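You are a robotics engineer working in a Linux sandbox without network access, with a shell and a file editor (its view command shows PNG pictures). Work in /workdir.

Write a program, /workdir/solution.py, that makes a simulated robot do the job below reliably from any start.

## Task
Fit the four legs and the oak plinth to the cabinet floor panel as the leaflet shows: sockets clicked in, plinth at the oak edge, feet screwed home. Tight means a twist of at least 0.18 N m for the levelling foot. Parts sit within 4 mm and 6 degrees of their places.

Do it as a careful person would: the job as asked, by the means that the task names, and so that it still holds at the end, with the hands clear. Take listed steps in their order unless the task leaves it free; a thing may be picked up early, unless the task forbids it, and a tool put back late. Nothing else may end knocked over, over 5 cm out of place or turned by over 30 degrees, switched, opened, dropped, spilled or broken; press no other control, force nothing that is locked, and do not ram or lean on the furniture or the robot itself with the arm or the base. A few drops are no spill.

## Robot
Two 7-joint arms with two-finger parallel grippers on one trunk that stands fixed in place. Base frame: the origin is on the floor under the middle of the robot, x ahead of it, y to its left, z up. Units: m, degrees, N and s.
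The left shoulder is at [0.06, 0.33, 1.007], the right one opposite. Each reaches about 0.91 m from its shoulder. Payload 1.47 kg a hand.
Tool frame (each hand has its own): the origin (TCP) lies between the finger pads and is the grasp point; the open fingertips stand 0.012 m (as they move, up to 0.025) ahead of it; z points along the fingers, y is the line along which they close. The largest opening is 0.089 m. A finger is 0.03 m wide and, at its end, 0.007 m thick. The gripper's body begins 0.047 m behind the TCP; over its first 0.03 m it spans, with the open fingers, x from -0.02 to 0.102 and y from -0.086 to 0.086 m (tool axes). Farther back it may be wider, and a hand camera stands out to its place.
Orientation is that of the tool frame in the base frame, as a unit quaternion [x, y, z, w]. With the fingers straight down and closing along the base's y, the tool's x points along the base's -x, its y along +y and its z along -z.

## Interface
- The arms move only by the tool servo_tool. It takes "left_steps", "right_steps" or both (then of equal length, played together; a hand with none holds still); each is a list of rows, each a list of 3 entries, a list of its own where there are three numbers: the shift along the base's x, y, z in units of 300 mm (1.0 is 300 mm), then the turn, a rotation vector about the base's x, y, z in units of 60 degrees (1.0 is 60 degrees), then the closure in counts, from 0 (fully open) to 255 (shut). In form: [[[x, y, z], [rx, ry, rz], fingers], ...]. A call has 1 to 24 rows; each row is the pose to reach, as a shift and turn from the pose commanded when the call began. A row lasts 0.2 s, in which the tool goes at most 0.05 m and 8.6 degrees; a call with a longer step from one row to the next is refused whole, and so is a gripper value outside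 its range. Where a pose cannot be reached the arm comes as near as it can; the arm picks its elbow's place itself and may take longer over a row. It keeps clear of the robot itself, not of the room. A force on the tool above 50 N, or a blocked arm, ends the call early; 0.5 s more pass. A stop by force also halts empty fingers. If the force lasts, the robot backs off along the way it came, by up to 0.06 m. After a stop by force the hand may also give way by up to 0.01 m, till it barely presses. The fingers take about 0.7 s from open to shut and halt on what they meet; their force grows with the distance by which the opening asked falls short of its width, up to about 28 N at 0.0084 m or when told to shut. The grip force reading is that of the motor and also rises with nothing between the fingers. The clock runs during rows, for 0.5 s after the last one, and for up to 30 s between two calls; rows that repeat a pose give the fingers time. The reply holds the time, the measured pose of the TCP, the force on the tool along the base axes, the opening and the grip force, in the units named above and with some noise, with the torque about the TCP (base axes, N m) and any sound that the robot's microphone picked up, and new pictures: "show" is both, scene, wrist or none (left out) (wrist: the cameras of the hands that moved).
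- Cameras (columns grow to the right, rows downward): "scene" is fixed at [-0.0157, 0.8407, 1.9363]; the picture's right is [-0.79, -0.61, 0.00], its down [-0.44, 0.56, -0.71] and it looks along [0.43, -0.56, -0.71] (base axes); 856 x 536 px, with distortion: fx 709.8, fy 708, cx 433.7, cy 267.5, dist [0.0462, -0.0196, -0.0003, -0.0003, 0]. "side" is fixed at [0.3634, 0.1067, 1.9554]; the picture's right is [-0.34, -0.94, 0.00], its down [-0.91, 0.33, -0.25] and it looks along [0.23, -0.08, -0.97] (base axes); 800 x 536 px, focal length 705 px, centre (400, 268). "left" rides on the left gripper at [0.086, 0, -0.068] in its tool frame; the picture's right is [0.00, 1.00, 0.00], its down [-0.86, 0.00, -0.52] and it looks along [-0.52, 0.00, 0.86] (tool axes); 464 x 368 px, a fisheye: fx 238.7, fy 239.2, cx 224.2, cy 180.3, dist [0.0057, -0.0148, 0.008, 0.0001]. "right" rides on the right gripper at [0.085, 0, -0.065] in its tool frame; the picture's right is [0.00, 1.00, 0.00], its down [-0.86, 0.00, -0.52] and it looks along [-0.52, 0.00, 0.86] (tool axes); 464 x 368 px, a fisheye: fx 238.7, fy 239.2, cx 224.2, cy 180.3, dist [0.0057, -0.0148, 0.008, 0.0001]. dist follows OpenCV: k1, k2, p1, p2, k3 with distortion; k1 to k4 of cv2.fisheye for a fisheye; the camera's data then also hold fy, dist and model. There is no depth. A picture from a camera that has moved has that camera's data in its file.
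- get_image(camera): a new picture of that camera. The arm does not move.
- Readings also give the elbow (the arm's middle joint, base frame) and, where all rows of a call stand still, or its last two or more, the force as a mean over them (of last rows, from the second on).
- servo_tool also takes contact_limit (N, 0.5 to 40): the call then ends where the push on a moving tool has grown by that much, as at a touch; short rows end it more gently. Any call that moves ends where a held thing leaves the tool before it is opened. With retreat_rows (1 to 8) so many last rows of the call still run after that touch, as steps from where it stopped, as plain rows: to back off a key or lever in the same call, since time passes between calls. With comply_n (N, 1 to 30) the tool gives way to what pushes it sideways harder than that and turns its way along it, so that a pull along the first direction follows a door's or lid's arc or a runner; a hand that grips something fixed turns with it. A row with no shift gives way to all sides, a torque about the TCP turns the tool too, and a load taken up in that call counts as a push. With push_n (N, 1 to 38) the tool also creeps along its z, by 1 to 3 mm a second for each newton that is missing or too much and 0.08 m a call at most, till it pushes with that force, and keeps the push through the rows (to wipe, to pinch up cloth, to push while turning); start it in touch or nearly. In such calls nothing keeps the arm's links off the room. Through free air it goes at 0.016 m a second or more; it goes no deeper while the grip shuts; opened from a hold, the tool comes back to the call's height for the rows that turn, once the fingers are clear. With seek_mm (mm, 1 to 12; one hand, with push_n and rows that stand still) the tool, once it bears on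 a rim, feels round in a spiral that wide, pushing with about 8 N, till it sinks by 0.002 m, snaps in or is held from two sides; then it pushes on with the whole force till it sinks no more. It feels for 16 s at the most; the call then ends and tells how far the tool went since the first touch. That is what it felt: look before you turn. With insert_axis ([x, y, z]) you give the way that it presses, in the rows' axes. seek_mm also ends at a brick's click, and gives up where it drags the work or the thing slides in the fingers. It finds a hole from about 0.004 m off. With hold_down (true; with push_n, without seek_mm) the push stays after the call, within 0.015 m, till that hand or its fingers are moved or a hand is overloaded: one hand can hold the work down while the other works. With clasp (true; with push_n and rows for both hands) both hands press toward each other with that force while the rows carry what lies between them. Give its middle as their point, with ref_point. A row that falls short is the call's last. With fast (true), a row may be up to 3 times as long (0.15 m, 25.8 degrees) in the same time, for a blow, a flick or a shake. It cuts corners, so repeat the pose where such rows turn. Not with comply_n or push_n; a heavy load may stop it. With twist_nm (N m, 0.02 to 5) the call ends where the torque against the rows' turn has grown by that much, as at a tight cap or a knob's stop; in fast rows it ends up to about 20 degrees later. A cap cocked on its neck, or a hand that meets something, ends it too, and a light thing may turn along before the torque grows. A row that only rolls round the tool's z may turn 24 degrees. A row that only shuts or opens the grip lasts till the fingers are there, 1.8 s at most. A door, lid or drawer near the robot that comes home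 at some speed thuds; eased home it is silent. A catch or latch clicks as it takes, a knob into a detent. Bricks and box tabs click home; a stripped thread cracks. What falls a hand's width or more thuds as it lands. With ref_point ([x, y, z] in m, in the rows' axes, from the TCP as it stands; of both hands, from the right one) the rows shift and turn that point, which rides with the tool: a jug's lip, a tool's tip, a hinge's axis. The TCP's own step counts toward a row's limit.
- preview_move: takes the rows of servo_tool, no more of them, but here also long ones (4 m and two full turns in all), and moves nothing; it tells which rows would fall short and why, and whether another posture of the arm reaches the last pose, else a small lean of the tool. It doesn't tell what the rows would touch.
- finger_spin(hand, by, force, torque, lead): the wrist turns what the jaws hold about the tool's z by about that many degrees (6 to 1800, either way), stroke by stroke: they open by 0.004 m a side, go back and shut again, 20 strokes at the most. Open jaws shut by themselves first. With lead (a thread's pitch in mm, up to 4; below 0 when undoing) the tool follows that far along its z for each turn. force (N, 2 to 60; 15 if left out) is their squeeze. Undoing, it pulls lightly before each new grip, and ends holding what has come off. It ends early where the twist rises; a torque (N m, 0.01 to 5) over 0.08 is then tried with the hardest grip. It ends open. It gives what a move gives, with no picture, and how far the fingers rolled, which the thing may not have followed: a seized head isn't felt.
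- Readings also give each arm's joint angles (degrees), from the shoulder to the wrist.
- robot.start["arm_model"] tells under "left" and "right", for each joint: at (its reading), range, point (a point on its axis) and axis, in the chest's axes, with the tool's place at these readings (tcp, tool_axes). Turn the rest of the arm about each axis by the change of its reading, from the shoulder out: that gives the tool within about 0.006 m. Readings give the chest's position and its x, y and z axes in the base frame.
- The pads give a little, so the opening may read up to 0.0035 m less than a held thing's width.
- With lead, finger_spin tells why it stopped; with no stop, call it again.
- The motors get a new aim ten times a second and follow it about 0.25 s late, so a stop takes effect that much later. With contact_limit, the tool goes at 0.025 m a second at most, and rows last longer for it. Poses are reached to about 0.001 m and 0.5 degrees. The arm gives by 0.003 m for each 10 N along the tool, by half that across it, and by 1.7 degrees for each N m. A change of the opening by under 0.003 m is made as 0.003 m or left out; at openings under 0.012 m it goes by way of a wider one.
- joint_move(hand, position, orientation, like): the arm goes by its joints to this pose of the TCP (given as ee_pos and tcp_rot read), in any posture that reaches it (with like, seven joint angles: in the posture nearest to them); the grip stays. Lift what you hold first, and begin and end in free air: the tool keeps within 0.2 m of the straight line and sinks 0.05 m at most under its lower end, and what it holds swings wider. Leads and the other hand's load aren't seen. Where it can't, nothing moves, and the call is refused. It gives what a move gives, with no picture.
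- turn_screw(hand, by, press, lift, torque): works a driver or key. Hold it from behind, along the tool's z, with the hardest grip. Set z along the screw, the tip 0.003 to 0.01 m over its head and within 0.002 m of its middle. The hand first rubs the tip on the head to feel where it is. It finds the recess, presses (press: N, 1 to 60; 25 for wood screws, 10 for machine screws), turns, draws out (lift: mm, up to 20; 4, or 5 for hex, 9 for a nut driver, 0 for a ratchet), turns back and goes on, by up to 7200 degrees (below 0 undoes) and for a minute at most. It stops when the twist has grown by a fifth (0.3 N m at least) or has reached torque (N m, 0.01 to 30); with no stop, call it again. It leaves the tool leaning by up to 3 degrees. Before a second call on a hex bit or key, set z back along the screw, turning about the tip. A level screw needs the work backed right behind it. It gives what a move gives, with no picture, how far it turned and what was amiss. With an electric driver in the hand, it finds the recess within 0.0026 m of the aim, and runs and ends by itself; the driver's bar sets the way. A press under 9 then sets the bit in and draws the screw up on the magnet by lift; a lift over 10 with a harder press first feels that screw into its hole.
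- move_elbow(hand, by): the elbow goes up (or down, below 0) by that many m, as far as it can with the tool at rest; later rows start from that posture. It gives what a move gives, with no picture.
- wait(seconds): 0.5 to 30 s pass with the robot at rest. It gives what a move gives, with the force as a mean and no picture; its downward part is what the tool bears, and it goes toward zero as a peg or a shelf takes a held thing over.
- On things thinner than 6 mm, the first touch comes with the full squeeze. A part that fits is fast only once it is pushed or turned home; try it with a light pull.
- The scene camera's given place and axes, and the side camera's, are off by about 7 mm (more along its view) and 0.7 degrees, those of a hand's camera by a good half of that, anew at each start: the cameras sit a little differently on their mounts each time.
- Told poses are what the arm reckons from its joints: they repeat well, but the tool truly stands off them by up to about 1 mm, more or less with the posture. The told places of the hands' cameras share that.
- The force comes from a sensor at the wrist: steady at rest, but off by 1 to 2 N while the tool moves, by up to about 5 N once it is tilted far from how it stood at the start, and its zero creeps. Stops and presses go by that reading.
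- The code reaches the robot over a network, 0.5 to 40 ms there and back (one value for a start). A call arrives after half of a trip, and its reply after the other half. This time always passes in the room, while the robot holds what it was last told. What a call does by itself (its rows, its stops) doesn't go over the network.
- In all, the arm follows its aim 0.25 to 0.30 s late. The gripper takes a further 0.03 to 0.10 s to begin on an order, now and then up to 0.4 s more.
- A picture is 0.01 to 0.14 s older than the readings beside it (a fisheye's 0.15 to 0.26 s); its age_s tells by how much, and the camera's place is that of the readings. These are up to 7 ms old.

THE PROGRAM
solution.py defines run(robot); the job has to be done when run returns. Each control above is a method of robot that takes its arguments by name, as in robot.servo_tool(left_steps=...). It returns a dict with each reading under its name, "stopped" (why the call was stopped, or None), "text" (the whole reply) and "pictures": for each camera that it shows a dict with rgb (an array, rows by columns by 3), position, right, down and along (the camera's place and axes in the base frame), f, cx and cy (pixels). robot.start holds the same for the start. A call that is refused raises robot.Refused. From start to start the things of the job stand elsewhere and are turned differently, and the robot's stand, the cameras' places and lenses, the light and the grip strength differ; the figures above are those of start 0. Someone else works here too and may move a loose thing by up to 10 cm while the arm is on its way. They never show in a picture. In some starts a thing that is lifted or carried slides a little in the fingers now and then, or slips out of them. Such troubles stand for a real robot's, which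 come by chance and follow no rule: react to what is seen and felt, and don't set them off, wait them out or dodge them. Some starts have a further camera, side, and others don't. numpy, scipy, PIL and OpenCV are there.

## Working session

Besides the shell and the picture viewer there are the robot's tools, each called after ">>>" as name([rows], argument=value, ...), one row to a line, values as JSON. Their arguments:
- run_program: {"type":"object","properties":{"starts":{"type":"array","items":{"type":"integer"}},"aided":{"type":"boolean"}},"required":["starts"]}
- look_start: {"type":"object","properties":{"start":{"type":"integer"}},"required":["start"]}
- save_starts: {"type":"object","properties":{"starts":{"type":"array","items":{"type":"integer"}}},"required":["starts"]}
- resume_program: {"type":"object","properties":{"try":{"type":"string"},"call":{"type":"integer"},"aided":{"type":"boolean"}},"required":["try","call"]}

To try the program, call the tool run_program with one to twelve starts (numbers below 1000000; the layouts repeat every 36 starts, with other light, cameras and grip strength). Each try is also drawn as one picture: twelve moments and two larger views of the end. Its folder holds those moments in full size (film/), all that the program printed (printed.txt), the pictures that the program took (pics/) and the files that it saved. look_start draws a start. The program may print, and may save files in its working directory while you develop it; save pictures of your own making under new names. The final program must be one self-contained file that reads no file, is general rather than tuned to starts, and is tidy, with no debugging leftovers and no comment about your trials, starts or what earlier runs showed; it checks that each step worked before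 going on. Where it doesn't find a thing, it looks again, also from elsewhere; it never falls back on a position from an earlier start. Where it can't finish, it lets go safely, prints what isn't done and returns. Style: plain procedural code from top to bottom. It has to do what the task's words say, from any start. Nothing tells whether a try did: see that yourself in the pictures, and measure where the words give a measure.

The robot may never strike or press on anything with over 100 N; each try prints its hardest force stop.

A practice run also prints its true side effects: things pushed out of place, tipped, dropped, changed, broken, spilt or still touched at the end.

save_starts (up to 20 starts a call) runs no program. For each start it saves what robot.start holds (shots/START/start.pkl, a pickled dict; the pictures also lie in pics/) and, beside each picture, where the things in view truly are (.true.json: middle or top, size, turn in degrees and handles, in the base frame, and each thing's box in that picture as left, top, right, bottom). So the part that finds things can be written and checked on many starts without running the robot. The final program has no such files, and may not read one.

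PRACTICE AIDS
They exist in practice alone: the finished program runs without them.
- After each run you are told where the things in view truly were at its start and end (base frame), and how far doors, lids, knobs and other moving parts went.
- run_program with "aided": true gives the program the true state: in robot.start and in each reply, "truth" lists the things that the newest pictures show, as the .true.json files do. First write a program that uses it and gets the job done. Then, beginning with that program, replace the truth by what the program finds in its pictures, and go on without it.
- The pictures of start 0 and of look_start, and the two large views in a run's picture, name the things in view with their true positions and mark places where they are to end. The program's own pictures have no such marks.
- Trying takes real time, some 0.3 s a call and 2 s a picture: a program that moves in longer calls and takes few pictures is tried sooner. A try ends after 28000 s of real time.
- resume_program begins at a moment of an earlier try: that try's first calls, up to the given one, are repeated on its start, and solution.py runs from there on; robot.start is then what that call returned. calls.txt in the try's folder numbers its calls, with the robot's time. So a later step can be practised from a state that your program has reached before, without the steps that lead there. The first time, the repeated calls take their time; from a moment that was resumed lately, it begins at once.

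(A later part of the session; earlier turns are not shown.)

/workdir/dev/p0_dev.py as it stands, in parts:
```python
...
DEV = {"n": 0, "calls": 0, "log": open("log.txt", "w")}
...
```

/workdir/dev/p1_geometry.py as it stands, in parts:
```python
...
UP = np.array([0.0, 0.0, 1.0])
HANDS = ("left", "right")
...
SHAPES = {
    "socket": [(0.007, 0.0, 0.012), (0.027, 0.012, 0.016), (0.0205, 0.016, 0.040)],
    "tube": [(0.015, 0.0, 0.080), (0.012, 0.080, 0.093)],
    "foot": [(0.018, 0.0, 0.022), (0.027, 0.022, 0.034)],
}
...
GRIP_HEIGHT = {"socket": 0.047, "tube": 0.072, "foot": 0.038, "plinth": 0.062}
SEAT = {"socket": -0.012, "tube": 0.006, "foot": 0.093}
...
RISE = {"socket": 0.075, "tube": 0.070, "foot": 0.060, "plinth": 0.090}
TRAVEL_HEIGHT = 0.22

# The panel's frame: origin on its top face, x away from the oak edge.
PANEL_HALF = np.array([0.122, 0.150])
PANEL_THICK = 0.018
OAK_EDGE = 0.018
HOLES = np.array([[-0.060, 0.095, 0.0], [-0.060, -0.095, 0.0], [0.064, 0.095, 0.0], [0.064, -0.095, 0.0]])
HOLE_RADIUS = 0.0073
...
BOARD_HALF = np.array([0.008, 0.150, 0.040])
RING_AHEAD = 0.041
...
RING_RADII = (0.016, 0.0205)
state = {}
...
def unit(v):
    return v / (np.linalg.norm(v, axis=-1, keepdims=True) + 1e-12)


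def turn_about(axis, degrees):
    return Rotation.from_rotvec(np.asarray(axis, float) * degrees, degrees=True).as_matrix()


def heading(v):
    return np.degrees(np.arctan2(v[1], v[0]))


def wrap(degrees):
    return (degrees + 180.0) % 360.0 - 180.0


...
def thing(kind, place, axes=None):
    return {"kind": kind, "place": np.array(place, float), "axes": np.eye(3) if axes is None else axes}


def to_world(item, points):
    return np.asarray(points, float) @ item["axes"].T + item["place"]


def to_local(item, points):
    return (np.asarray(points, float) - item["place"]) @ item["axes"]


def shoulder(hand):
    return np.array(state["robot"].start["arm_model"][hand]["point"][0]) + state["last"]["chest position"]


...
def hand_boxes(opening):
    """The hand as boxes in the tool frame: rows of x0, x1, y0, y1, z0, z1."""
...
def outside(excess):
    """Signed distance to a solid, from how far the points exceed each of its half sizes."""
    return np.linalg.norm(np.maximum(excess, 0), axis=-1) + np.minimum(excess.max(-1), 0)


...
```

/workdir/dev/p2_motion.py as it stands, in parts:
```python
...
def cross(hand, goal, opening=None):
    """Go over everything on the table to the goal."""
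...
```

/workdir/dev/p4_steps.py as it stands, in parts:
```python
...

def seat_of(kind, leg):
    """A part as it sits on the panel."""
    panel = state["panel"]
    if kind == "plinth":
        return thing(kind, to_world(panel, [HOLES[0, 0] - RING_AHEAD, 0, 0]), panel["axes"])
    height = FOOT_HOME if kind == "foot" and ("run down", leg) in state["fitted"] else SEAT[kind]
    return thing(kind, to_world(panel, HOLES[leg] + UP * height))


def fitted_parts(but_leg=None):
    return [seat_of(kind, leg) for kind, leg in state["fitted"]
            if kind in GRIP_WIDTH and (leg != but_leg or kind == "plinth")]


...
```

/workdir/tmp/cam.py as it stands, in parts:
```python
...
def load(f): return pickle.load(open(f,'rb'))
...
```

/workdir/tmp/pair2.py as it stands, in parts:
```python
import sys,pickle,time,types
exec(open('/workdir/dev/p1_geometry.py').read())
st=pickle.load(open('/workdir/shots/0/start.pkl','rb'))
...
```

View /workdir/tmp/a.png

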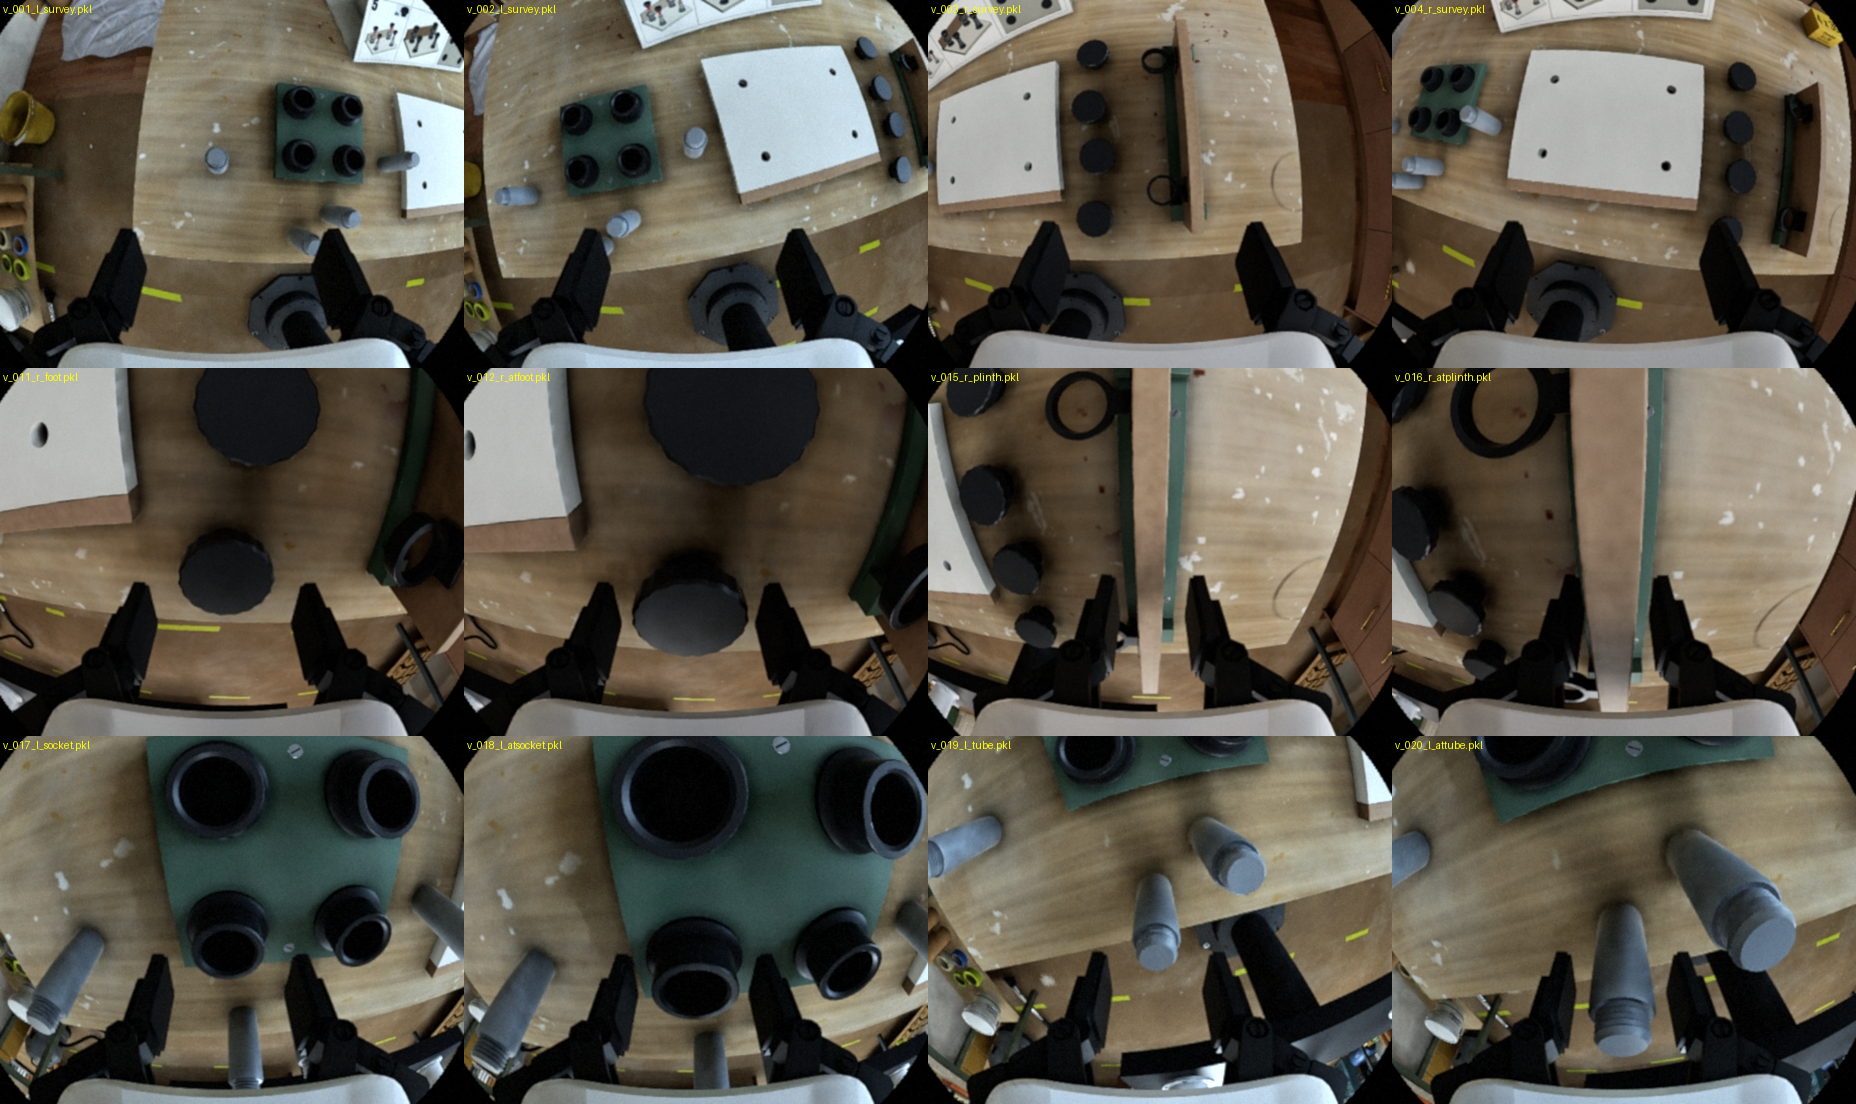

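```bash
cd /workdir && cat > dev/p3a_pictures.py <<'E'
# ---------------------------------------------------------------- reading pictures

def project(view, points, mount=None):
    """Pixels of points in a hand's picture, with the camera's mount put right."""
    mount = state["mount"][view["hand"]] if mount is None else mount
    told = np.column_stack([view["right"], view["down"], view["along"]])
    local = ((points - view["position"]) @ told - mount[:3]) @ Rotation.from_rotvec(mount[3:]).as_matrix()
    radial = np.hypot(local[..., 0], local[..., 1]) + 1e-12
    angle = np.minimum(np.arctan2(radial, local[..., 2]), 1.5)
    bent = angle * np.polyval([*view["dist"][::-1], 1.0], angle ** 2)
    return local[..., :2] * (bent / radial)[..., None] * [view["f"], view["fy"]] + [view["cx"], view["cy"]]


def sample(image, pixels, beyond=0.0):
    return ndimage.map_coordinates(image, [pixels[..., 1], pixels[..., 0]], order=1, cval=beyond)


def ramp(values, low, high):
    return np.clip((values - low) / (high - low), 0.0, 1.0)


def tones(view):
    """Maps of a picture: how black, pale or green each pixel is, and a signal for each kind of edge."""
    if "tones" not in view:
        white = state["white"].get(view["hand"])
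        if white is None:
            colours = view["rgb"][:300].reshape(-1, 3)
            white = np.median(colours[colours[:, 2] >= np.percentile(colours[:, 2], 96)], axis=0)
            white = state["white"][view["hand"]] = white / white.mean()
        red, green, blue = np.moveaxis(ndimage.gaussian_filter(view["rgb"] / white, (0.6, 0.6, 0)), 2, 0)
        total = red + green + blue + 40.0
        warm, leafy = (red - blue) / total, ramp((green - red) / total, 0.025, 0.05)
        wood = np.percentile(total[warm >= min(0.08, warm.max())], 70)
        view["tones"] = {
            "black": ramp(total / wood, 0.75, 0.50) * ramp(warm, 0.11, 0.06) * (1 - leafy),
            "pale": ramp(total / wood, 0.30, 0.50) * ramp(warm, 0.07, 0.03) * (1 - leafy),
            "green": leafy,
            "white edge": 3.0 * blue / wood,
            "hole edge": -3.0 * blue / wood,
            "black edge": -4.0 * np.sqrt(np.maximum(1.5 * green - 0.5 * blue, 0) / wood + 0.02),
            "grey edge": -4.0 * np.maximum(warm, 1.6 * (green - red) / total),
            "oak edge": 3.0 * red / wood,
        }
    return view["tones"]


def circle(radius, height, middle=(0.0, 0.0), count=40):
    angles = np.arange(count + 1) * 2 * np.pi / count
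    return np.column_stack([middle[0] + radius * np.cos(angles), middle[1] + radius * np.sin(angles), 0 * angles + height])


def box_corners(low, high):
    return np.array([(x, y, z) for x in (low[0], high[0]) for y in (low[1], high[1]) for z in (low[2], high[2])])


def lumps(item):
    """A thing as clouds of points whose hulls make it up."""
    if item["kind"] in SHAPES:
        clouds = [np.vstack([circle(r, a), circle(r, b)]) for r, a, b in SHAPES[item["kind"]]]
    elif item["kind"] == "plinth":
        thick, long, high = BOARD_HALF
        clouds = [box_corners((-thick, y, 0), (thick, y + long / 6, 2 * high)) for y in np.arange(-6, 6) * long / 6]
        for y in (HOLES[0, 1], HOLES[1, 1]):
            rims = np.stack([circle(r, z, (RING_AHEAD, y), 20) for r in RING_RADII for z in RING_HEIGHTS], axis=1)
            clouds += [rims[k:k + 2].reshape(-1, 3) for k in range(20)]
            clouds.append(box_corners((thick, y - 0.017, RING_HEIGHTS[0] - 0.012), (0.023, y + 0.017, RING_HEIGHTS[1] + 0.012)))
    else:
        clouds = [box_corners((x, y, -PANEL_THICK), (x + PANEL_HALF[0], y + PANEL_HALF[1], 0))
                  for x in (-PANEL_HALF[0], 0) for y in (-PANEL_HALF[1], 0)]
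    return [to_world(item, cloud) for cloud in clouds]


def paint(view, clouds):
    """A mask of the clouds' hulls, three times as fine as the picture."""
    mask = np.zeros(3 * np.array(view["rgb"].shape[:2]), np.uint8)
    for cloud in clouds:
        hull = cv2.convexHull(np.round(16 * (3 * project(view, cloud) + 1)).astype(np.int32))
        cv2.fillConvexPoly(mask, hull, 1, shift=4)
    return mask


def cover(view, things):
    """The mask of what the things, the hand itself and its load hide in a picture."""
    if "own" not in view:
        position, axes = view["tool"]
        fingers = [box_corners(b[0::2], b[1::2]) @ axes.T + position for b in hand_boxes(view["opening"])[:10]]
        own = cv2.dilate(paint(view, fingers + (lumps(view["load"]) if view["load"] else [])), np.ones((31, 31), np.uint8))
        rows, columns = np.indices(own.shape) / 3
        own[(rows > view["cy"] + 0.55 * view["fy"]) | (np.hypot(columns - view["cx"], rows - view["cy"]) > 1.02 * view["f"])] = 1
        view["own"] = own
    return view["own"] | paint(view, [cloud for item in things for cloud in lumps(item)])


def is_free(mask, pixels):
    return sample(mask, 3 * pixels + 1, beyond=1) == 0


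def outlines(item, eye):
    """The lines that may bound a thing, in its own frame: pairs of an edge kind and points that run counter-clockwise."""
    eye, kind = to_local(item, eye), item["kind"]
    if kind in SHAPES:
        lines = []
        for r, a, b in SHAPES[kind][kind == "socket":]:
            lines += [circle(r, a), circle(r, b)]
            spread = np.degrees(np.arccos(min(r / np.hypot(*eye[:2]), 1.0)))
            for side in (1, -1):
                foot = r * turn_about(UP, heading(eye) + side * spread)[:, 0]
                lines.append(np.linspace(foot + UP * a, foot + UP * b, int((b - a) / 0.004) + 2)[::side])
        return [("grey edge" if kind == "tube" else "black edge", line) for line in lines]
    if kind == "plinth":
        thick, long, high = BOARD_HALF
        lines = [("oak edge", np.linspace([s * thick, -s * long, 2 * high], [s * thick, s * long, 2 * high], 40)[2:-2])
                 for s in (1, -1) if s * eye[0] < thick]
        return lines + [("black edge", circle(r, z, (RING_AHEAD, y))[::way]) for y in HOLES[:2, 1]
                        for z in RING_HEIGHTS for r, way in zip(RING_RADII, (-1, 1))]
    (x, y), front = PANEL_HALF, OAK_EDGE - PANEL_HALF[0]
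    corners = np.array([[front, y, 0], [front, -y, 0], [x, -y, 0], [x, y, 0], [front, y, 0]])
    lines = [("white edge", np.linspace(a, b, 40)[1:-1]) for k, (a, b) in enumerate(zip(corners, corners[1:]))
             if k == 0 or np.cross(b - a, eye - a)[2] > 0]
    for leg, hole in enumerate(HOLES):
        if ("socket", leg) in state["fitted"]:
            socket = thing("socket", hole + UP * SEAT["socket"])
            lines += [(edge, line + socket["place"]) for edge, line in outlines(socket, eye)]
        else:
            lines.append(("hole edge", circle(HOLE_RADIUS, 0.0, hole, 16)))
    return lines


def find_edges(view, item, others, reach):
    """Look for a thing's edges within some pixels of where they should be.

    Returns the outline's points in the thing's frame, their normals in the picture, the pixels at which an edge
    was found, and whether one was."""
    mask = cover(view, others + ([] if item["kind"] == "panel" else [item]))
    steps = np.arange(-reach - 1.0, reach + 1.1, 0.5)
    found = []
    for edge, line in outlines(item, view["position"]):
        pixels = project(view, to_world(item, line))
        normals = unit(np.gradient(pixels, axis=0))[:, ::-1] * [-1, 1]
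        probes = (0.8, 2.0, 4.0) if edge in ("black edge", "grey edge", "oak edge") else (-3.0, 0.0, 4.0)
        seen = np.all([is_free(mask, pixels + probe * normals) for probe in probes], axis=0)
        line, pixels, normals = line[seen], pixels[seen], normals[seen]
        profile = sample(tones(view)[edge], pixels[:, None] + steps[:, None] * normals[:, None], np.nan)
        fall = np.nan_to_num(profile[:, :-4] - profile[:, 4:])
        best = np.argmax((fall * (1 - 0.5 * np.abs(steps[2:-2]) / reach))[:, 1:-1], axis=1) + 1
        before, peak, after = (fall[np.arange(len(best)), best + k] for k in (-1, 0, 1))
        offset = steps[2:-2][best] + 0.25 * (after - before) / np.maximum(2 * peak - before - after, np.abs(after - before) + 1e-9)
        found.append((line, normals, pixels + offset[:, None] * normals, peak > 0.07))
    return [np.concatenate(column) for column in zip(*found)]


def displaced(item, change):
    """The thing, shifted by x, y, z and turned about the upright."""
    return dict(item, place=item["place"] + change[:3], axes=turn_about(UP, change[3]) @ item["axes"])


def misfit(view, item, edges, mount=None):
    points, normals, pixels, found = edges
    return ((project(view, to_world(item, points), mount) - pixels) * normals).sum(1)[found]


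def refine(item, views, others, reaches=(6.0, 3.0, 2.0), height=False):
    """Fit a thing to its edges in the pictures; returns it, with the number of points that fit and their share."""
    free = np.array([1.0, 1.0, height, 0.0 if item["kind"] in SHAPES else 400.0]) * 0.001
    for reach in reaches:
        seats = fitted_parts(panel=item) if item["kind"] == "panel" else []
        edges = [find_edges(view, item, others + seats, reach) for view in views]

        def residuals(change):
            moved = displaced(item, change[:4] * free)
            return np.concatenate([misfit(v, moved, e) - change[4] for v, e in zip(views, edges)] + [change * [0.1, 0.1, 0.1, 0.1, 3.0]])

        fit = least_squares(residuals, np.zeros(5), loss="cauchy", f_scale=reach / 4)
        item = displaced(item, fit.x[:4] * free)
    good = int((np.abs(fit.fun[:-5]) < 1.0).sum())
    return item, good, good / max(sum(len(e[0]) for e in edges), 1)


def fit_mounts(views):
    """Work out how the hands' cameras really sit, along with the panel's place, from several views of the panel."""
    for reach in (6.0, 3.0, 2.0):
        panel = state["panel"]
        edges = [find_edges(view, panel, state["loose"] + fitted_parts(), reach) for view in views]
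        before = np.concatenate([state["mount"][hand] for hand in HANDS])

        def residuals(values):
            mounts, moved = dict(zip(HANDS, values[:12].reshape(2, 6))), displaced(panel, values[12:16] * [1, 1, 1, 400])
            return np.concatenate([misfit(v, moved, e, mounts[v["hand"]]) - values[16] for v, e in zip(views, edges)] + [values[:12] * 100])

        fit = least_squares(residuals, np.r_[before, np.zeros(5)], loss="cauchy", f_scale=reach / 4, x_scale=0.001)
        state["mount"] = dict(zip(HANDS, fit.x[:12].reshape(2, 6)))
        state["panel"] = displaced(panel, fit.x[12:16] * [1, 1, 1, 400])
    state["table"] = state["panel"]["place"][2] - PANEL_THICK
    return np.mean(np.abs(fit.fun) < 1.0)


def table_grid(step):
    """Points that span the part of the table within the arms' reach."""
    ahead = shoulder("left")[0]
    return np.stack(np.meshgrid(np.arange(0.36, 1.02, step) + ahead, np.arange(-0.68, 0.68, step), [0.0], indexing="ij"), -1)[:, :, 0]


def seen_as(views, tone, points, things=()):
    """For each picture: a tone at the points, and whether they are in plain view."""
    for view in views:
        pixels = project(view, points)
        yield sample(tones(view)[tone], pixels), is_free(cover(view, things), pixels)


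def search_panel(views, heights):
    """Where the panel's white face fits the pictures best, as seen from above."""
    step, best = 0.006, (-np.inf, None)
    grid = table_grid(step)
    patch = np.stack(np.meshgrid(*[np.arange(-36, 37) * step] * 2, [0.0], indexing="ij"), -1)[:, :, 0]
    for height in heights:
        pale, seen = np.array(list(zip(*seen_as(views, "pale", grid + UP * height))))
        picture = (((2 * pale - 1) * seen).sum(0) / np.maximum(seen.sum(0), 1)).astype(np.float32)
        for turn in range(-45, 46, 3):
            local = patch @ turn_about(UP, turn)
            gap = outside(np.abs(local[..., :2] - [OAK_EDGE / 2, 0]) - PANEL_HALF + [OAK_EDGE / 2, 0])
            inside, around = (gap < 0) * (1.0 + 2 * (gap > -0.03)), (gap > 0) & (gap < 0.02)
            score = cv2.filter2D(picture, -1, inside / inside.sum() - 0.5 * around / around.sum(), borderType=cv2.BORDER_CONSTANT)
            if score.max() > best[0]:
                best = (score.max(), thing("panel", grid.reshape(-1, 3)[score.argmax()] + UP * height, turn_about(UP, turn)))
    return best[1]


def search(views, tone, height, inside, around, things):
    """Places on the table, best first, where a pattern shows: the tone at the points inside and not at those around.

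    The points are given along the line of sight, across it, and up from the height."""
    places = table_grid(0.004).reshape(-1, 3) + UP * height
    places = places[np.max([value * free for value, free in seen_as(views, tone, places + inside[0], things)], axis=0) > 0.6]
    total, weight = np.zeros((2, len(places)))
    for view in views:
        away = unit((places - view["position"]) * [1, 1, 0])
        points = places[:, None] + np.vstack([inside, around]) @ np.stack([away, np.cross(UP, away), 0 * away + UP], axis=1)
        value, free = next(seen_as([view], tone, points, things))
        groups = [(value[:, k] * free[:, k]).sum(1) / np.maximum(free[:, k].sum(1), 1) for k in (np.s_[:len(inside)], np.s_[len(inside):])]
        trust = np.minimum(free[:, :len(inside)].mean(1), free[:, len(inside):].mean(1)) ** 2 * (0.4 / np.linalg.norm(places - view["position"], axis=1)) ** 4
        total += trust * (groups[0] - groups[1])
        weight += trust
    score, peaks = total / (weight + 0.04), []
    while len(score) and score.max() > 0.45 and len(peaks) < 8:
        peaks.append(places[score.argmax()])
        if state.get("verbose"): print("   peak", tone, peaks[-1], score.max(), weight[score.argmax()])  # DEV
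        score[np.linalg.norm(places - peaks[-1], axis=1) < 0.03] = 0.0
    return peaks


def search_round(views, kind, things):
    (wide, low, high), (top, _, height) = max(SHAPES[kind]), SHAPES[kind][-1]
    levels = np.linspace(low + 0.004, min(high, height), 6)
    inside = np.vstack([[0, 0, height], circle(0.75 * top, height, count=12), [[0, s * 0.6 * wide, z] for z in levels for s in (-1, 0, 1)]])
    around = [[0, s * (wide + 0.006), z] for z in levels[::1 if kind == "tube" else 5] for s in (-1, 1)]
    around = np.vstack([around, circle(wide + 0.007, height, count=16)[[0, 1, 2, 14, 15]], circle(wide + 0.007, SHAPES[kind][kind == "socket"][1], count=16)[6:11]])
    base = state["table"] + (TRAY_HEIGHT + SEAT["socket"] if kind == "socket" else 0.0)
    parts = []
    for place in search(views, "pale" if kind == "tube" else "black", base, inside, around, things):
        green, free = np.array(list(zip(*seen_as(views, "green", circle(0.034, state["table"] + TRAY_HEIGHT, place)))))
        if kind == "tube" or (kind == "socket") == ((green * free).sum() > 0.3 * free.sum()):
            parts.append(thing(kind, place))
    return parts


def search_plinth(views, things):
    """The plinth is known by its two rings, the right way apart, with dark brackets on the board's side."""
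    level = np.mean(RING_HEIGHTS)
    band = circle(np.mean(RING_RADII), level, count=16)
    around = np.vstack([circle(0.006, level, count=8), circle(0.027, level, count=8)])
    ring = np.vstack([band[:1], band])
    plinths = []
    for a, b in permutations(search(views, "black", state["table"] + STAND_HEIGHT, ring, around, things), 2):
        if abs(np.linalg.norm(a - b) - 2 * HOLES[0, 1]) < 0.012:
            axes = turn_about(UP, heading(a - b) - 90)
            plinth = thing("plinth", (a + b) / 2 - RING_AHEAD * axes[:, 0], axes)
            brackets = to_world(plinth, [[x, y + d, RING_HEIGHTS[1]] for x in (0.012, 0.016) for y in HOLES[:2, 1] for d in (-0.006, 0, 0.006)])
            plinths.append((sum((value * free).sum() for value, free in seen_as(views, "black", brackets)), plinth))
    return [max(plinths, key=lambda p: p[0])[1]] if plinths else []


E
python3 - <<'E'
import re
p='/workdir/dev/p1_geometry.py'; s=open(p).read()
s=s.replace("TRAVEL_HEIGHT = 0.22\n","TRAVEL_HEIGHT = 0.22\nTRAY_HEIGHT = 0.018\nSTAND_HEIGHT = 0.008\n")
open(p,'w').write(s)
p='/workdir/dev/p4_steps.py'; s=open(p).read()
s=s.replace('''def seat_of(kind, leg):
    """A part as it sits on the panel."""
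    panel = state["panel"]
''','''def seat_of(kind, leg, panel=None):
    """A part as it sits on the panel."""
    panel = panel or state["panel"]
''').replace('''def fitted_parts(but_leg=None):
    return [seat_of(kind, leg) for''','''def fitted_parts(but_leg=None, panel=None):
    return [seat_of(kind, leg, panel) for''')
open(p,'w').write(s)
E
cat > tmp/vis.py <<'E'
import sys,pickle,time,types,json,glob,os
os.chdir('/workdir')
for f in ('p1_geometry','p2_motion','p3a_pictures','p4_steps'): exec(compile(open('dev/%s.py'%f).read(),f,'exec'))
np.set_printoptions(precision=4,suppress=True,linewidth=200)
ST=pickle.load(open('shots/0/start.pkl','rb'))
NAMES = {"leg socket": "socket", "leg tube": "tube", "levelling foot": "foot"}
HALF = {"socket": 0.020, "tube": 0.0465, "foot": 0.017}
def reset():
    state.clear(); state.update({'robot':types.SimpleNamespace(start=ST),'last':ST,'hand points':{},'fitted':[],'loose':[],'white':{},'mount':dict.fromkeys(HANDS,np.zeros(6))})
def loadview(f):
    p=pickle.load(open(f,'rb')); p['file']=f
    p['tool']=(np.array(p['tcp']),Rotation.from_quat(p['quat']).as_matrix()); p['opening']=p['width']
    if 'load' not in p:
        p['load']=None; part=p['world']['held'][p['hand']]
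        if part:
            p['load']=thing(part['kind'],p['tool'][0]-UP*GRIP_HEIGHT[part['kind']],turn_about(UP,heading(p['tool'][1][:,1])+180))
    return p
def true_things(views):
    out=[]
    for v in views:
        for t in v['truth']:
            c=np.array(t['centre'])
            if 'panel' in t['name']: it=thing('panel',c+UP*.009,turn_about(UP,wrap(2*(t['yaw']+90))/2))
            elif t['name'] in NAMES: it=thing(NAMES[t['name']],c-UP*HALF[NAMES[t['name']]])
            elif 'plinth' in t['name']:
                ax=turn_about(UP,t['yaw']+90); it=thing('plinth',c-UP*.04-0.028*ax[:,0],ax)
            else: continue
            if not any(o['kind']==it['kind'] and np.linalg.norm(o['place']-it['place'])<.01 for o in out): out.append(it)
    return out
def err(it,T):
    c=[t for t in T if t['kind']==it['kind']]
    if not c: return np.full(4,999.)
    t=min(c,key=lambda t:np.linalg.norm(t['place']-it['place']))
    return np.r_[1000*(it['place']-t['place']),wrap(heading(it['axes'][:,0])-heading(t['axes'][:,0]))]
def fmt(e): return '['+' '.join('%5.1f'%x for x in e)+']'
def overlay(view,items,others,k=3,reach=3.0,mask=True):
    im=cv2.resize((255*(view['rgb']/255.)**0.7).astype(np.uint8),None,fx=k,fy=k,interpolation=cv2.INTER_CUBIC)
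    for it in items:
        oth=[o for o in others if o is not it and o['kind']!='panel']
        pts,n,px,ok=find_edges(view,it,oth,reach)
        for u,w,o in zip(project(view,to_world(it,pts)),px,ok):
            cv2.circle(im,tuple(np.round((u+.5)*k-.5).astype(int).tolist()),1,(255,0,0) if o else (0,0,255),-1)
            if o: cv2.circle(im,tuple(np.round((w+.5)*k-.5).astype(int).tolist()),1,(0,255,0),-1)
    if mask:
        m=cv2.resize(cover(view,[]),im.shape[1::-1],interpolation=cv2.INTER_NEAREST); im[(m>0)&(cv2.erode(m,np.ones((3,3)))==0)]=(255,255,0)
    return im
def save(f,im): cv2.imwrite('/workdir/tmp/'+f,im[...,::-1])
def startup(d,quiet=False):
    reset(); V=[loadview(f) for f in sorted(glob.glob(d+'/v_*.pkl'))]
    n=max(i for i,v in enumerate(V) if v['tag']=='cal')+1; S=[v for v in V[:n] if v['tag']=='survey']; T=true_things(V[:n]); t0=time.time()
    for v in (S[1:3] if len(S)==4 else []): pass
    for h in HANDS: tones([v for v in S if v['hand']==h][-1])
    p=search_panel(S,1.007-np.arange(0.15,0.36,0.02)); e0=err(p,T); t1=time.time()
    p,g,sh=refine(p,S,[],(10.,6.,4.,3.),True); e1=err(p,T); state['panel']=p; t2=time.time()
    q=fit_mounts(V[:n])
    for v in V: v.pop('own',None)
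    if not quiet: print(d[-12:],fmt(e0),fmt(e1),g,'%.2f'%sh,fmt(err(state['panel'],T)),'%.2f'%q,*[fmt(np.r_[1000*m[:3],np.degrees(m[3:])]) for m in state['mount'].values()],'%.1f %.1f %.1f'%(t1-t0,t2-t1,time.time()-t2))
    return V,n,S,T
E
cat > tmp/t1.py <<'E'
from vis import *
for d in sorted(glob.glob('runs/016*')+glob.glob('runs/015*')+glob.glob('runs/011*')+glob.glob('runs/013_start3')):
    V,n,S,T=startup(d)
    if d.endswith('80'): save('a.png',np.vstack([np.hstack([overlay(V[i],[state['panel']],[],2) for i in r]) for r in ((1,4),(7,8))]))
E
cd tmp && python3 t1.py
```

```text
Traceback (most recent call last):
  File "/workdir/tmp/t1.py", line 3, in <module>
    V,n,S,T=startup(d)
            ~~~~~~~^^^
  File "/workdir/tmp/vis.py", line 50, in startup
    n=max(i for i,v in enumerate(V) if v['tag']=='cal')+1; S=[v for v in V[:n] if v['tag']=='survey']; T=true_things(V[:n]); t0=time.time()
      ~~~^^^^^^^^^^^^^^^^^^^^^^^^^^^^^^^^^^^^^^^^^^^^^^
ValueError: max() iterable argument is empty
```

```bash
cd /workdir && ls runs/011_start0 | grep v_ | head -14 | tr '\n' ' '; sed -i "s/+glob.glob('runs\/011\*')//" tmp/t1.py; cd tmp && python3 t1.py
```

```text
v_001_l_survey.pkl v_002_l_survey.pkl v_003_r_survey.pkl v_004_r_survey.pkl v_005_r_socket.pkl v_006_r_panel.pkl v_007_l_socket.pkl v_008_l_panel.pkl v_009_l_socket.pkl v_010_l_panel.pkl v_011_l_socket.pkl v_012_l_panel.pkl v_013_r_tube.pkl v_014_r_panel.pkl s/013_start3 [  3.1   4.0  19.0   1.0] [  3.4   3.9  18.2   0.0] 281 0.77 [  1.4   0.4   4.1  -0.3] 0.74 [ -0.2 -10.6   0.1  -1.8  -0.5   0.1] [  1.3  -3.6   7.0  -0.8   0.6  -0.2] 1.0 0.0 1.1
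/015_start11 [  0.1   0.0  -1.0   1.0] [  1.8   2.9   0.9   0.4] 322 0.88 [  0.3  -0.0  -0.0   0.4] 1.00 [  1.8  -3.6   2.5  -0.3   0.2   0.1] [  2.4   4.5   1.2   0.3   0.1  -0.1] 1.1 0.0 0.7
/015_start17 [  3.1   4.0  -1.0  -2.0] [ -2.9   1.4  -1.9  -0.4] 237 0.65 [ -0.2   0.5   0.1  -0.5] 0.99 [ -0.0   4.6  -3.1   0.2   0.0   0.2] [  4.9   0.0  -3.6   0.3  -0.2   0.2] 0.9 0.1 0.7
s/015_start5 [  5.1  -3.0  -1.0   2.0] [  3.4  -0.7   4.7  -0.1] 336 0.92 [  0.7  -0.6  -0.5   0.1] 1.00 [  4.4  -1.3   9.4  -0.6   0.1  -0.1] [  2.5   1.4  -0.7  -0.3   0.1  -0.3] 1.0 0.0 0.9
s/015_start8 [  6.1  -6.0  -1.0  -1.0] [  4.4  -3.5   7.8   0.1] 359 0.99 [  0.8   0.2   0.3   0.2] 1.00 [ -2.2   3.0   3.7  -0.5  -0.2  -0.3] [ -5.0   1.9   7.9  -0.3  -0.1   0.0] 1.0 0.0 0.7
016_start103 [ -4.9  -1.0  -1.0   0.0] [ -4.5  -2.4  -3.4   0.4] 448 0.66 [ -0.3  -0.9   0.5   0.5] 1.00 [  5.6  -1.2  -2.3  -0.3  -0.2  -0.1] [ -1.8  -4.1  -1.5   0.2  -0.0   0.0] 1.2 0.1 0.6
/016_start39 [  3.1  -2.0  -1.0   1.0] [  1.8   1.2  -3.0   0.1] 641 0.96 [  0.4  -0.1   0.6  -0.0] 1.00 [  1.7  -1.0  -4.6  -0.1  -0.2   0.1] [  1.3   2.3  -5.0  -0.0   0.0  -0.1] 1.1 0.1 0.5
/016_start45 [  4.1   2.0  -1.0   0.0] [  1.8   6.6   9.7  -0.1] 393 0.61 [ -0.2  -0.0   0.4   0.1] 1.00 [  4.1   0.3   2.3  -0.2   0.1  -0.3] [  4.8   2.5  10.2  -0.1   0.2  -0.2] 1.0 0.1 0.5
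/016_start54 [ -0.9  -2.0  -1.0   0.0] [ -1.0  -0.6   0.3  -0.4] 648 0.97 [ -0.5  -0.6   0.5  -0.2] 1.00 [  1.4   2.3  -2.8   0.0  -0.3  -0.1] [ -0.8   1.3  -0.0   0.3   0.1   0.1] 1.2 0.1 0.6
/016_start60 [  1.1   1.0  -1.0   0.0] [ -0.8   1.5   3.6  -0.5] 600 0.92 [  0.6   0.5  -0.2  -0.4] 1.00 [  2.4   0.2   2.9   0.1  -0.3  -0.4] [  0.4  -2.4  -0.1  -0.3   0.3  -0.1] 1.2 0.1 0.8
/016_start65 [  4.1   2.0  -1.0   0.0] [  4.7  -0.1   5.8  -0.5] 447 0.67 [ -0.5  -0.1   0.0  -0.5] 1.00 [  2.5   2.0   1.1  -0.2   0.1  -0.1] [ -4.4   3.7   4.5  -0.4   0.5  -0.1] 1.1 0.1 0.6
/016_start70 [  5.1  -5.0 -21.0   1.0] [  2.5  -5.1 -11.3   0.3] 477 0.69 [  0.5  -0.1   0.7   0.4] 1.00 [  5.5   2.6  -1.1  -0.3   0.3  -0.1] [ -7.5  -1.4 -12.3  -0.3   0.3   0.0] 1.1 0.1 0.7
/016_start80 [  0.1   0.0  -1.0  -1.0] [  2.7   0.4   0.8   0.0] 467 0.70 [  1.0   0.3   0.6   0.1] 1.00 [ -3.3  -2.2   0.2  -0.1   0.3  -0.3] [  0.8   1.7   0.1  -0.0  -0.1  -0.2] 1.1 0.1 0.5
```

```bash
cd /workdir/tmp && cat > t2.py <<'E'
from vis import *
V,n,S,T=startup('runs/013_start3')
print([v['tag']+v['hand'][0] for v in V[:n]])
save('a.png',np.vstack([np.hstack([overlay(V[i],[state['panel']],[],1.3 and 1) for i in r]) for r in ((0,2,3,4),(5,1,6,7))]))
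E
python3 t2.py
```

```text
s/013_start3 [  3.1   4.0  19.0   1.0] [  3.4   3.9  18.2   0.0] 281 0.77 [  1.4   0.4   4.1  -0.3] 0.74 [ -0.2 -10.6   0.1  -1.8  -0.5   0.1] [  1.3  -3.6   7.0  -0.8   0.6  -0.2] 1.0 0.1 1.1
['surveyl', 'surveyr', 'call', 'call', 'call', 'call', 'calr', 'calr', 'calr', 'calr']
```

View /workdir/tmp/a.png

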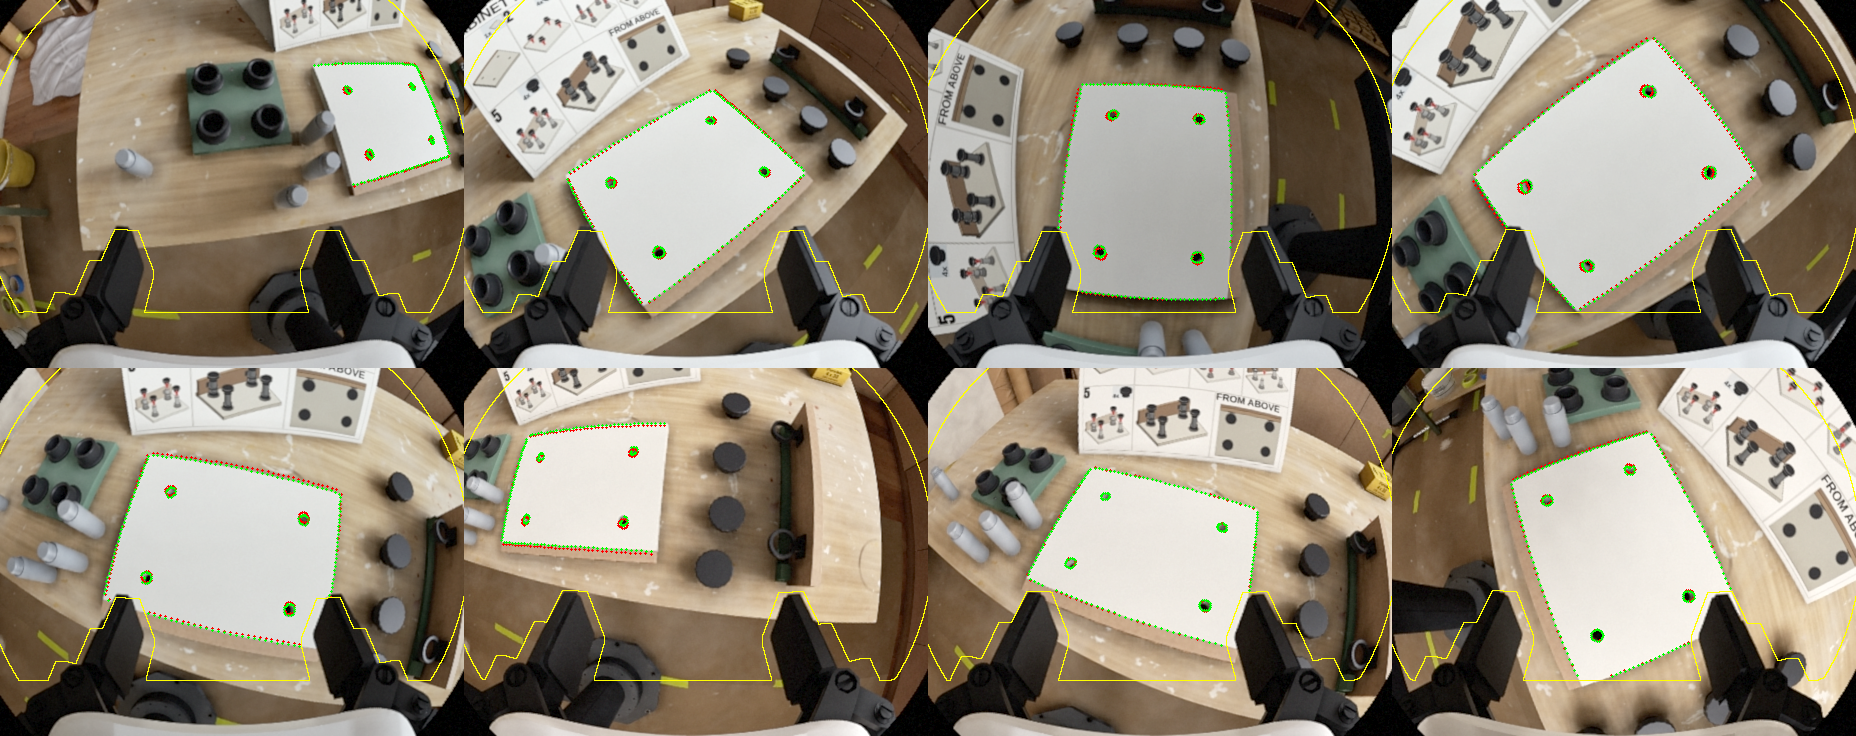

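```bash
cd /workdir/tmp && sed -i 's/    for reach in (6.0, 3.0, 2.0):\n        panel/XX/' ../dev/p3a_pictures.py && python3 - <<'E'
p='/workdir/dev/p3a_pictures.py'; s=open(p).read()
s=s.replace("    for reach in (6.0, 3.0, 2.0):\n        panel","    for reach in (10.0, 6.0, 3.0, 2.0):\n        panel")
open(p,'w').write(s)
E
cat > t3.py <<'E'
from vis import *
startup('runs/013_start3')
for d in sorted(glob.glob('runs/016*')):
    V,n,S,T=startup(d,True); t0=time.time(); state['verbose']='-v' in sys.argv
    things=[state['panel']]
    P=search_plinth(S,things); print(d[-12:],'plinth',[fmt(err(p,T)) for p in P],end=' ')
    if P:
        p,g,sh=refine(P[0],S,[],height=True); print(fmt(err(p,T)),g,'%.2f'%sh,end=''); things.append(p)
    print()
    for kind in('socket','tube','foot'):
        P=search_round(S,kind,things); o=''
        for p in P:
            q,g,sh=refine(p,S,[x for x in P+things[1:] if x is not p]); o+=' %.0f>%s %d %.2f'%(np.linalg.norm(err(p,T)[:2]),fmt(err(q,T)[:2]),g,sh)
        print('  ',kind,len(P),o)
    print('   t %.1f'%(time.time()-t0))
E
python3 t3.py
```

```text
s/013_start3 [  3.1   4.0  19.0   1.0] [  3.4   3.9  18.2   0.0] 281 0.77 [  1.4   0.4   4.4  -0.3] 0.74 [ -0.3 -11.0  -0.4  -1.8  -0.5   0.1] [  1.2  -3.4   6.6  -0.7   0.6  -0.1] 1.0 0.0 1.1
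016_start103 plinth [] 
   socket 4  4>[ -0.3  -0.9] 233 0.99 5>[ -0.4  -0.5] 218 1.00 2>[ -0.1  -0.2] 232 1.00 8>[ -0.4  -0.3] 216 0.99
   tube 4  2>[ -1.6  -1.8] 214 1.00 3>[ -0.5  -0.6] 279 0.96 3>[ -1.3  -0.3] 197 0.97 5>[ -2.1  -1.8] 115 0.99
   foot 4  2>[ -1.0  -0.1] 201 0.98 3>[ -0.7   0.3] 215 1.00 1>[ -0.6  -0.1] 194 0.97 2>[  0.2  -1.0] 136 0.99
   t 1.4
/016_start39 plinth [] 
   socket 4  5>[ -0.1  -0.1] 204 0.94 3>[  0.0   0.1] 210 0.97 2>[  0.2  -0.0] 227 0.98 4>[  0.1   0.4] 215 0.91
   tube 4  3>[ -0.9  -2.4] 210 0.99 3>[ -0.0  -0.7] 247 0.74 5>[ -0.0  -1.2] 249 0.80 2>[ -0.3  -1.4] 237 0.92
   foot 4  3>[ -0.0  -0.1] 166 0.80 4>[ -0.4  -0.2] 169 0.83 4>[  0.0  -0.1] 214 1.00 3>[  0.8  -0.8] 143 0.89
   t 1.5
/016_start45 plinth [] 
   socket 4  2>[  0.7   0.6] 224 0.98 2>[  0.7   0.5] 226 0.97 3>[  0.7   0.2] 205 0.93 5>[  0.6   0.4] 204 0.94
   tube 3  1>[ -0.3  -1.7] 234 0.99 2>[  0.6  -0.4] 267 0.98 2>[ -0.1  -0.5] 245 0.89
   foot 4  4>[ -0.1   0.6] 149 0.72 4>[  0.1   0.4] 161 0.79 2>[ -0.9   0.6] 193 0.89 5>[  0.6  -0.3] 115 0.72
   t 1.4
/016_start54 plinth [] 
   socket 4  5>[  0.3   0.1] 204 0.94 2>[  0.4   0.3] 223 0.96 4>[  0.3   0.0] 221 0.94 4>[  0.4   0.2] 210 0.95
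   tube 4  2>[ -0.3  -0.9] 234 0.96 1>[ -0.1  -0.7] 305 0.91 2>[ -0.5  -1.6] 272 0.95 2>[ -0.5  -1.8] 213 0.99
   foot 4  3>[ -0.1  -0.3] 212 0.97 6>[ -0.2  -0.6] 170 0.84 5>[  0.0  -0.7] 132 0.64 6>[  0.6  -0.3] 131 0.78
   t 1.6
/016_start60 plinth [] 
   socket 4  2>[  1.0   0.3] 220 0.98 5>[  1.0   0.0] 217 0.99 4>[  1.0   0.4] 229 0.97 4>[  0.8   0.1] 211 0.95
   tube 4  4>[  0.1  -0.7] 258 0.87 4>[  0.9  -0.4] 182 0.98 2>[ -0.3   0.5] 185 0.84 7>[ -0.8  -1.1] 105 0.98
   foot 4  2>[  0.1  -0.8] 166 0.84 3>[ -0.7   0.3] 187 0.93 3>[ -0.2   0.4] 179 1.00 4>[ -0.4  -0.0] 209 0.96
   t 1.5
/016_start65 plinth [] 
   socket 4  5>[ -0.2   0.2] 210 0.94 4>[ -0.2   0.1] 223 0.97 4>[ -0.3   0.4] 228 0.99 1>[ -0.2   0.3] 205 0.95
   tube 4  6>[ -0.5  -1.8] 245 0.91 4>[ -0.2  -1.8] 196 0.73 3>[ -0.1  -1.6] 280 0.92 25>[ -0.5  -1.0] 137 0.95
   foot 4  3>[ -0.3   0.6] 131 0.66 4>[ -1.1  -0.1] 164 0.80 3>[  0.2   1.3] 128 0.88 4>[ -0.9   0.4] 215 1.00
   t 1.7
/016_start70 plinth [] 
   socket 4  2>[  0.9   0.5] 216 0.94 5>[  0.7   0.6] 216 0.97 4>[  0.9   1.0] 229 0.98 4>[  0.6   0.6] 211 0.96
   tube 5  1>[  0.1  -0.9] 249 0.97 2>[  0.2  -0.4] 163 0.96 5>[ -0.3   0.0] 132 0.96 3>[ -0.1  -1.0] 265 0.93 36>[  4.1 -44.2] 116 0.37
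   foot 4  5>[ -0.4   0.7] 190 0.93 3>[  0.5   0.5] 148 0.75 6>[ -0.5   0.1] 184 0.88 4>[  0.4   0.3] 128 0.99
   t 1.6
/016_start80 plinth ['[  1.1  -2.0   0.7   0.0]'] [  0.5   0.6  -0.1  -0.1] 231 0.73
   socket 4  1>[  1.2   0.3] 212 0.97 2>[  1.1   0.0] 233 0.99 2>[  1.1   0.7] 228 0.96 5>[  1.3   0.4] 206 0.94
   tube 4  3>[  0.6  -1.0] 280 0.78 2>[  0.3  -1.2] 241 0.98 1>[  1.1   0.0] 249 0.98 10>[  0.7  -0.0] 124 0.98
   foot 4  3>[  0.6  -0.3] 165 0.80 5>[ -0.4   0.5] 196 0.92 4>[  0.2  -0.9] 158 0.77 7>[  1.3  -0.8] 132 0.86
   t 2.2
```

```bash
cd /workdir/tmp && cat > t4.py <<'E'
from vis import *
R=[]
for d in sorted(glob.glob('runs/016*')):
    V,n,S,T=startup(d,True); v=S[2]; t=tones(v)
    m=(255*np.dstack([t['black'],t['green'],t['pale']])).astype(np.uint8)
    c=np.s_[10:250,200:300]
    R.append(np.vstack([cv2.resize(x[c],None,fx=2.3,fy=2.3,interpolation=cv2.INTER_CUBIC) for x in ((255*(v['rgb']/255.)**.6).astype(np.uint8),m)]))
save('a.png',np.hstack(R))
E
python3 t4.py
```

```text
(no output)
```

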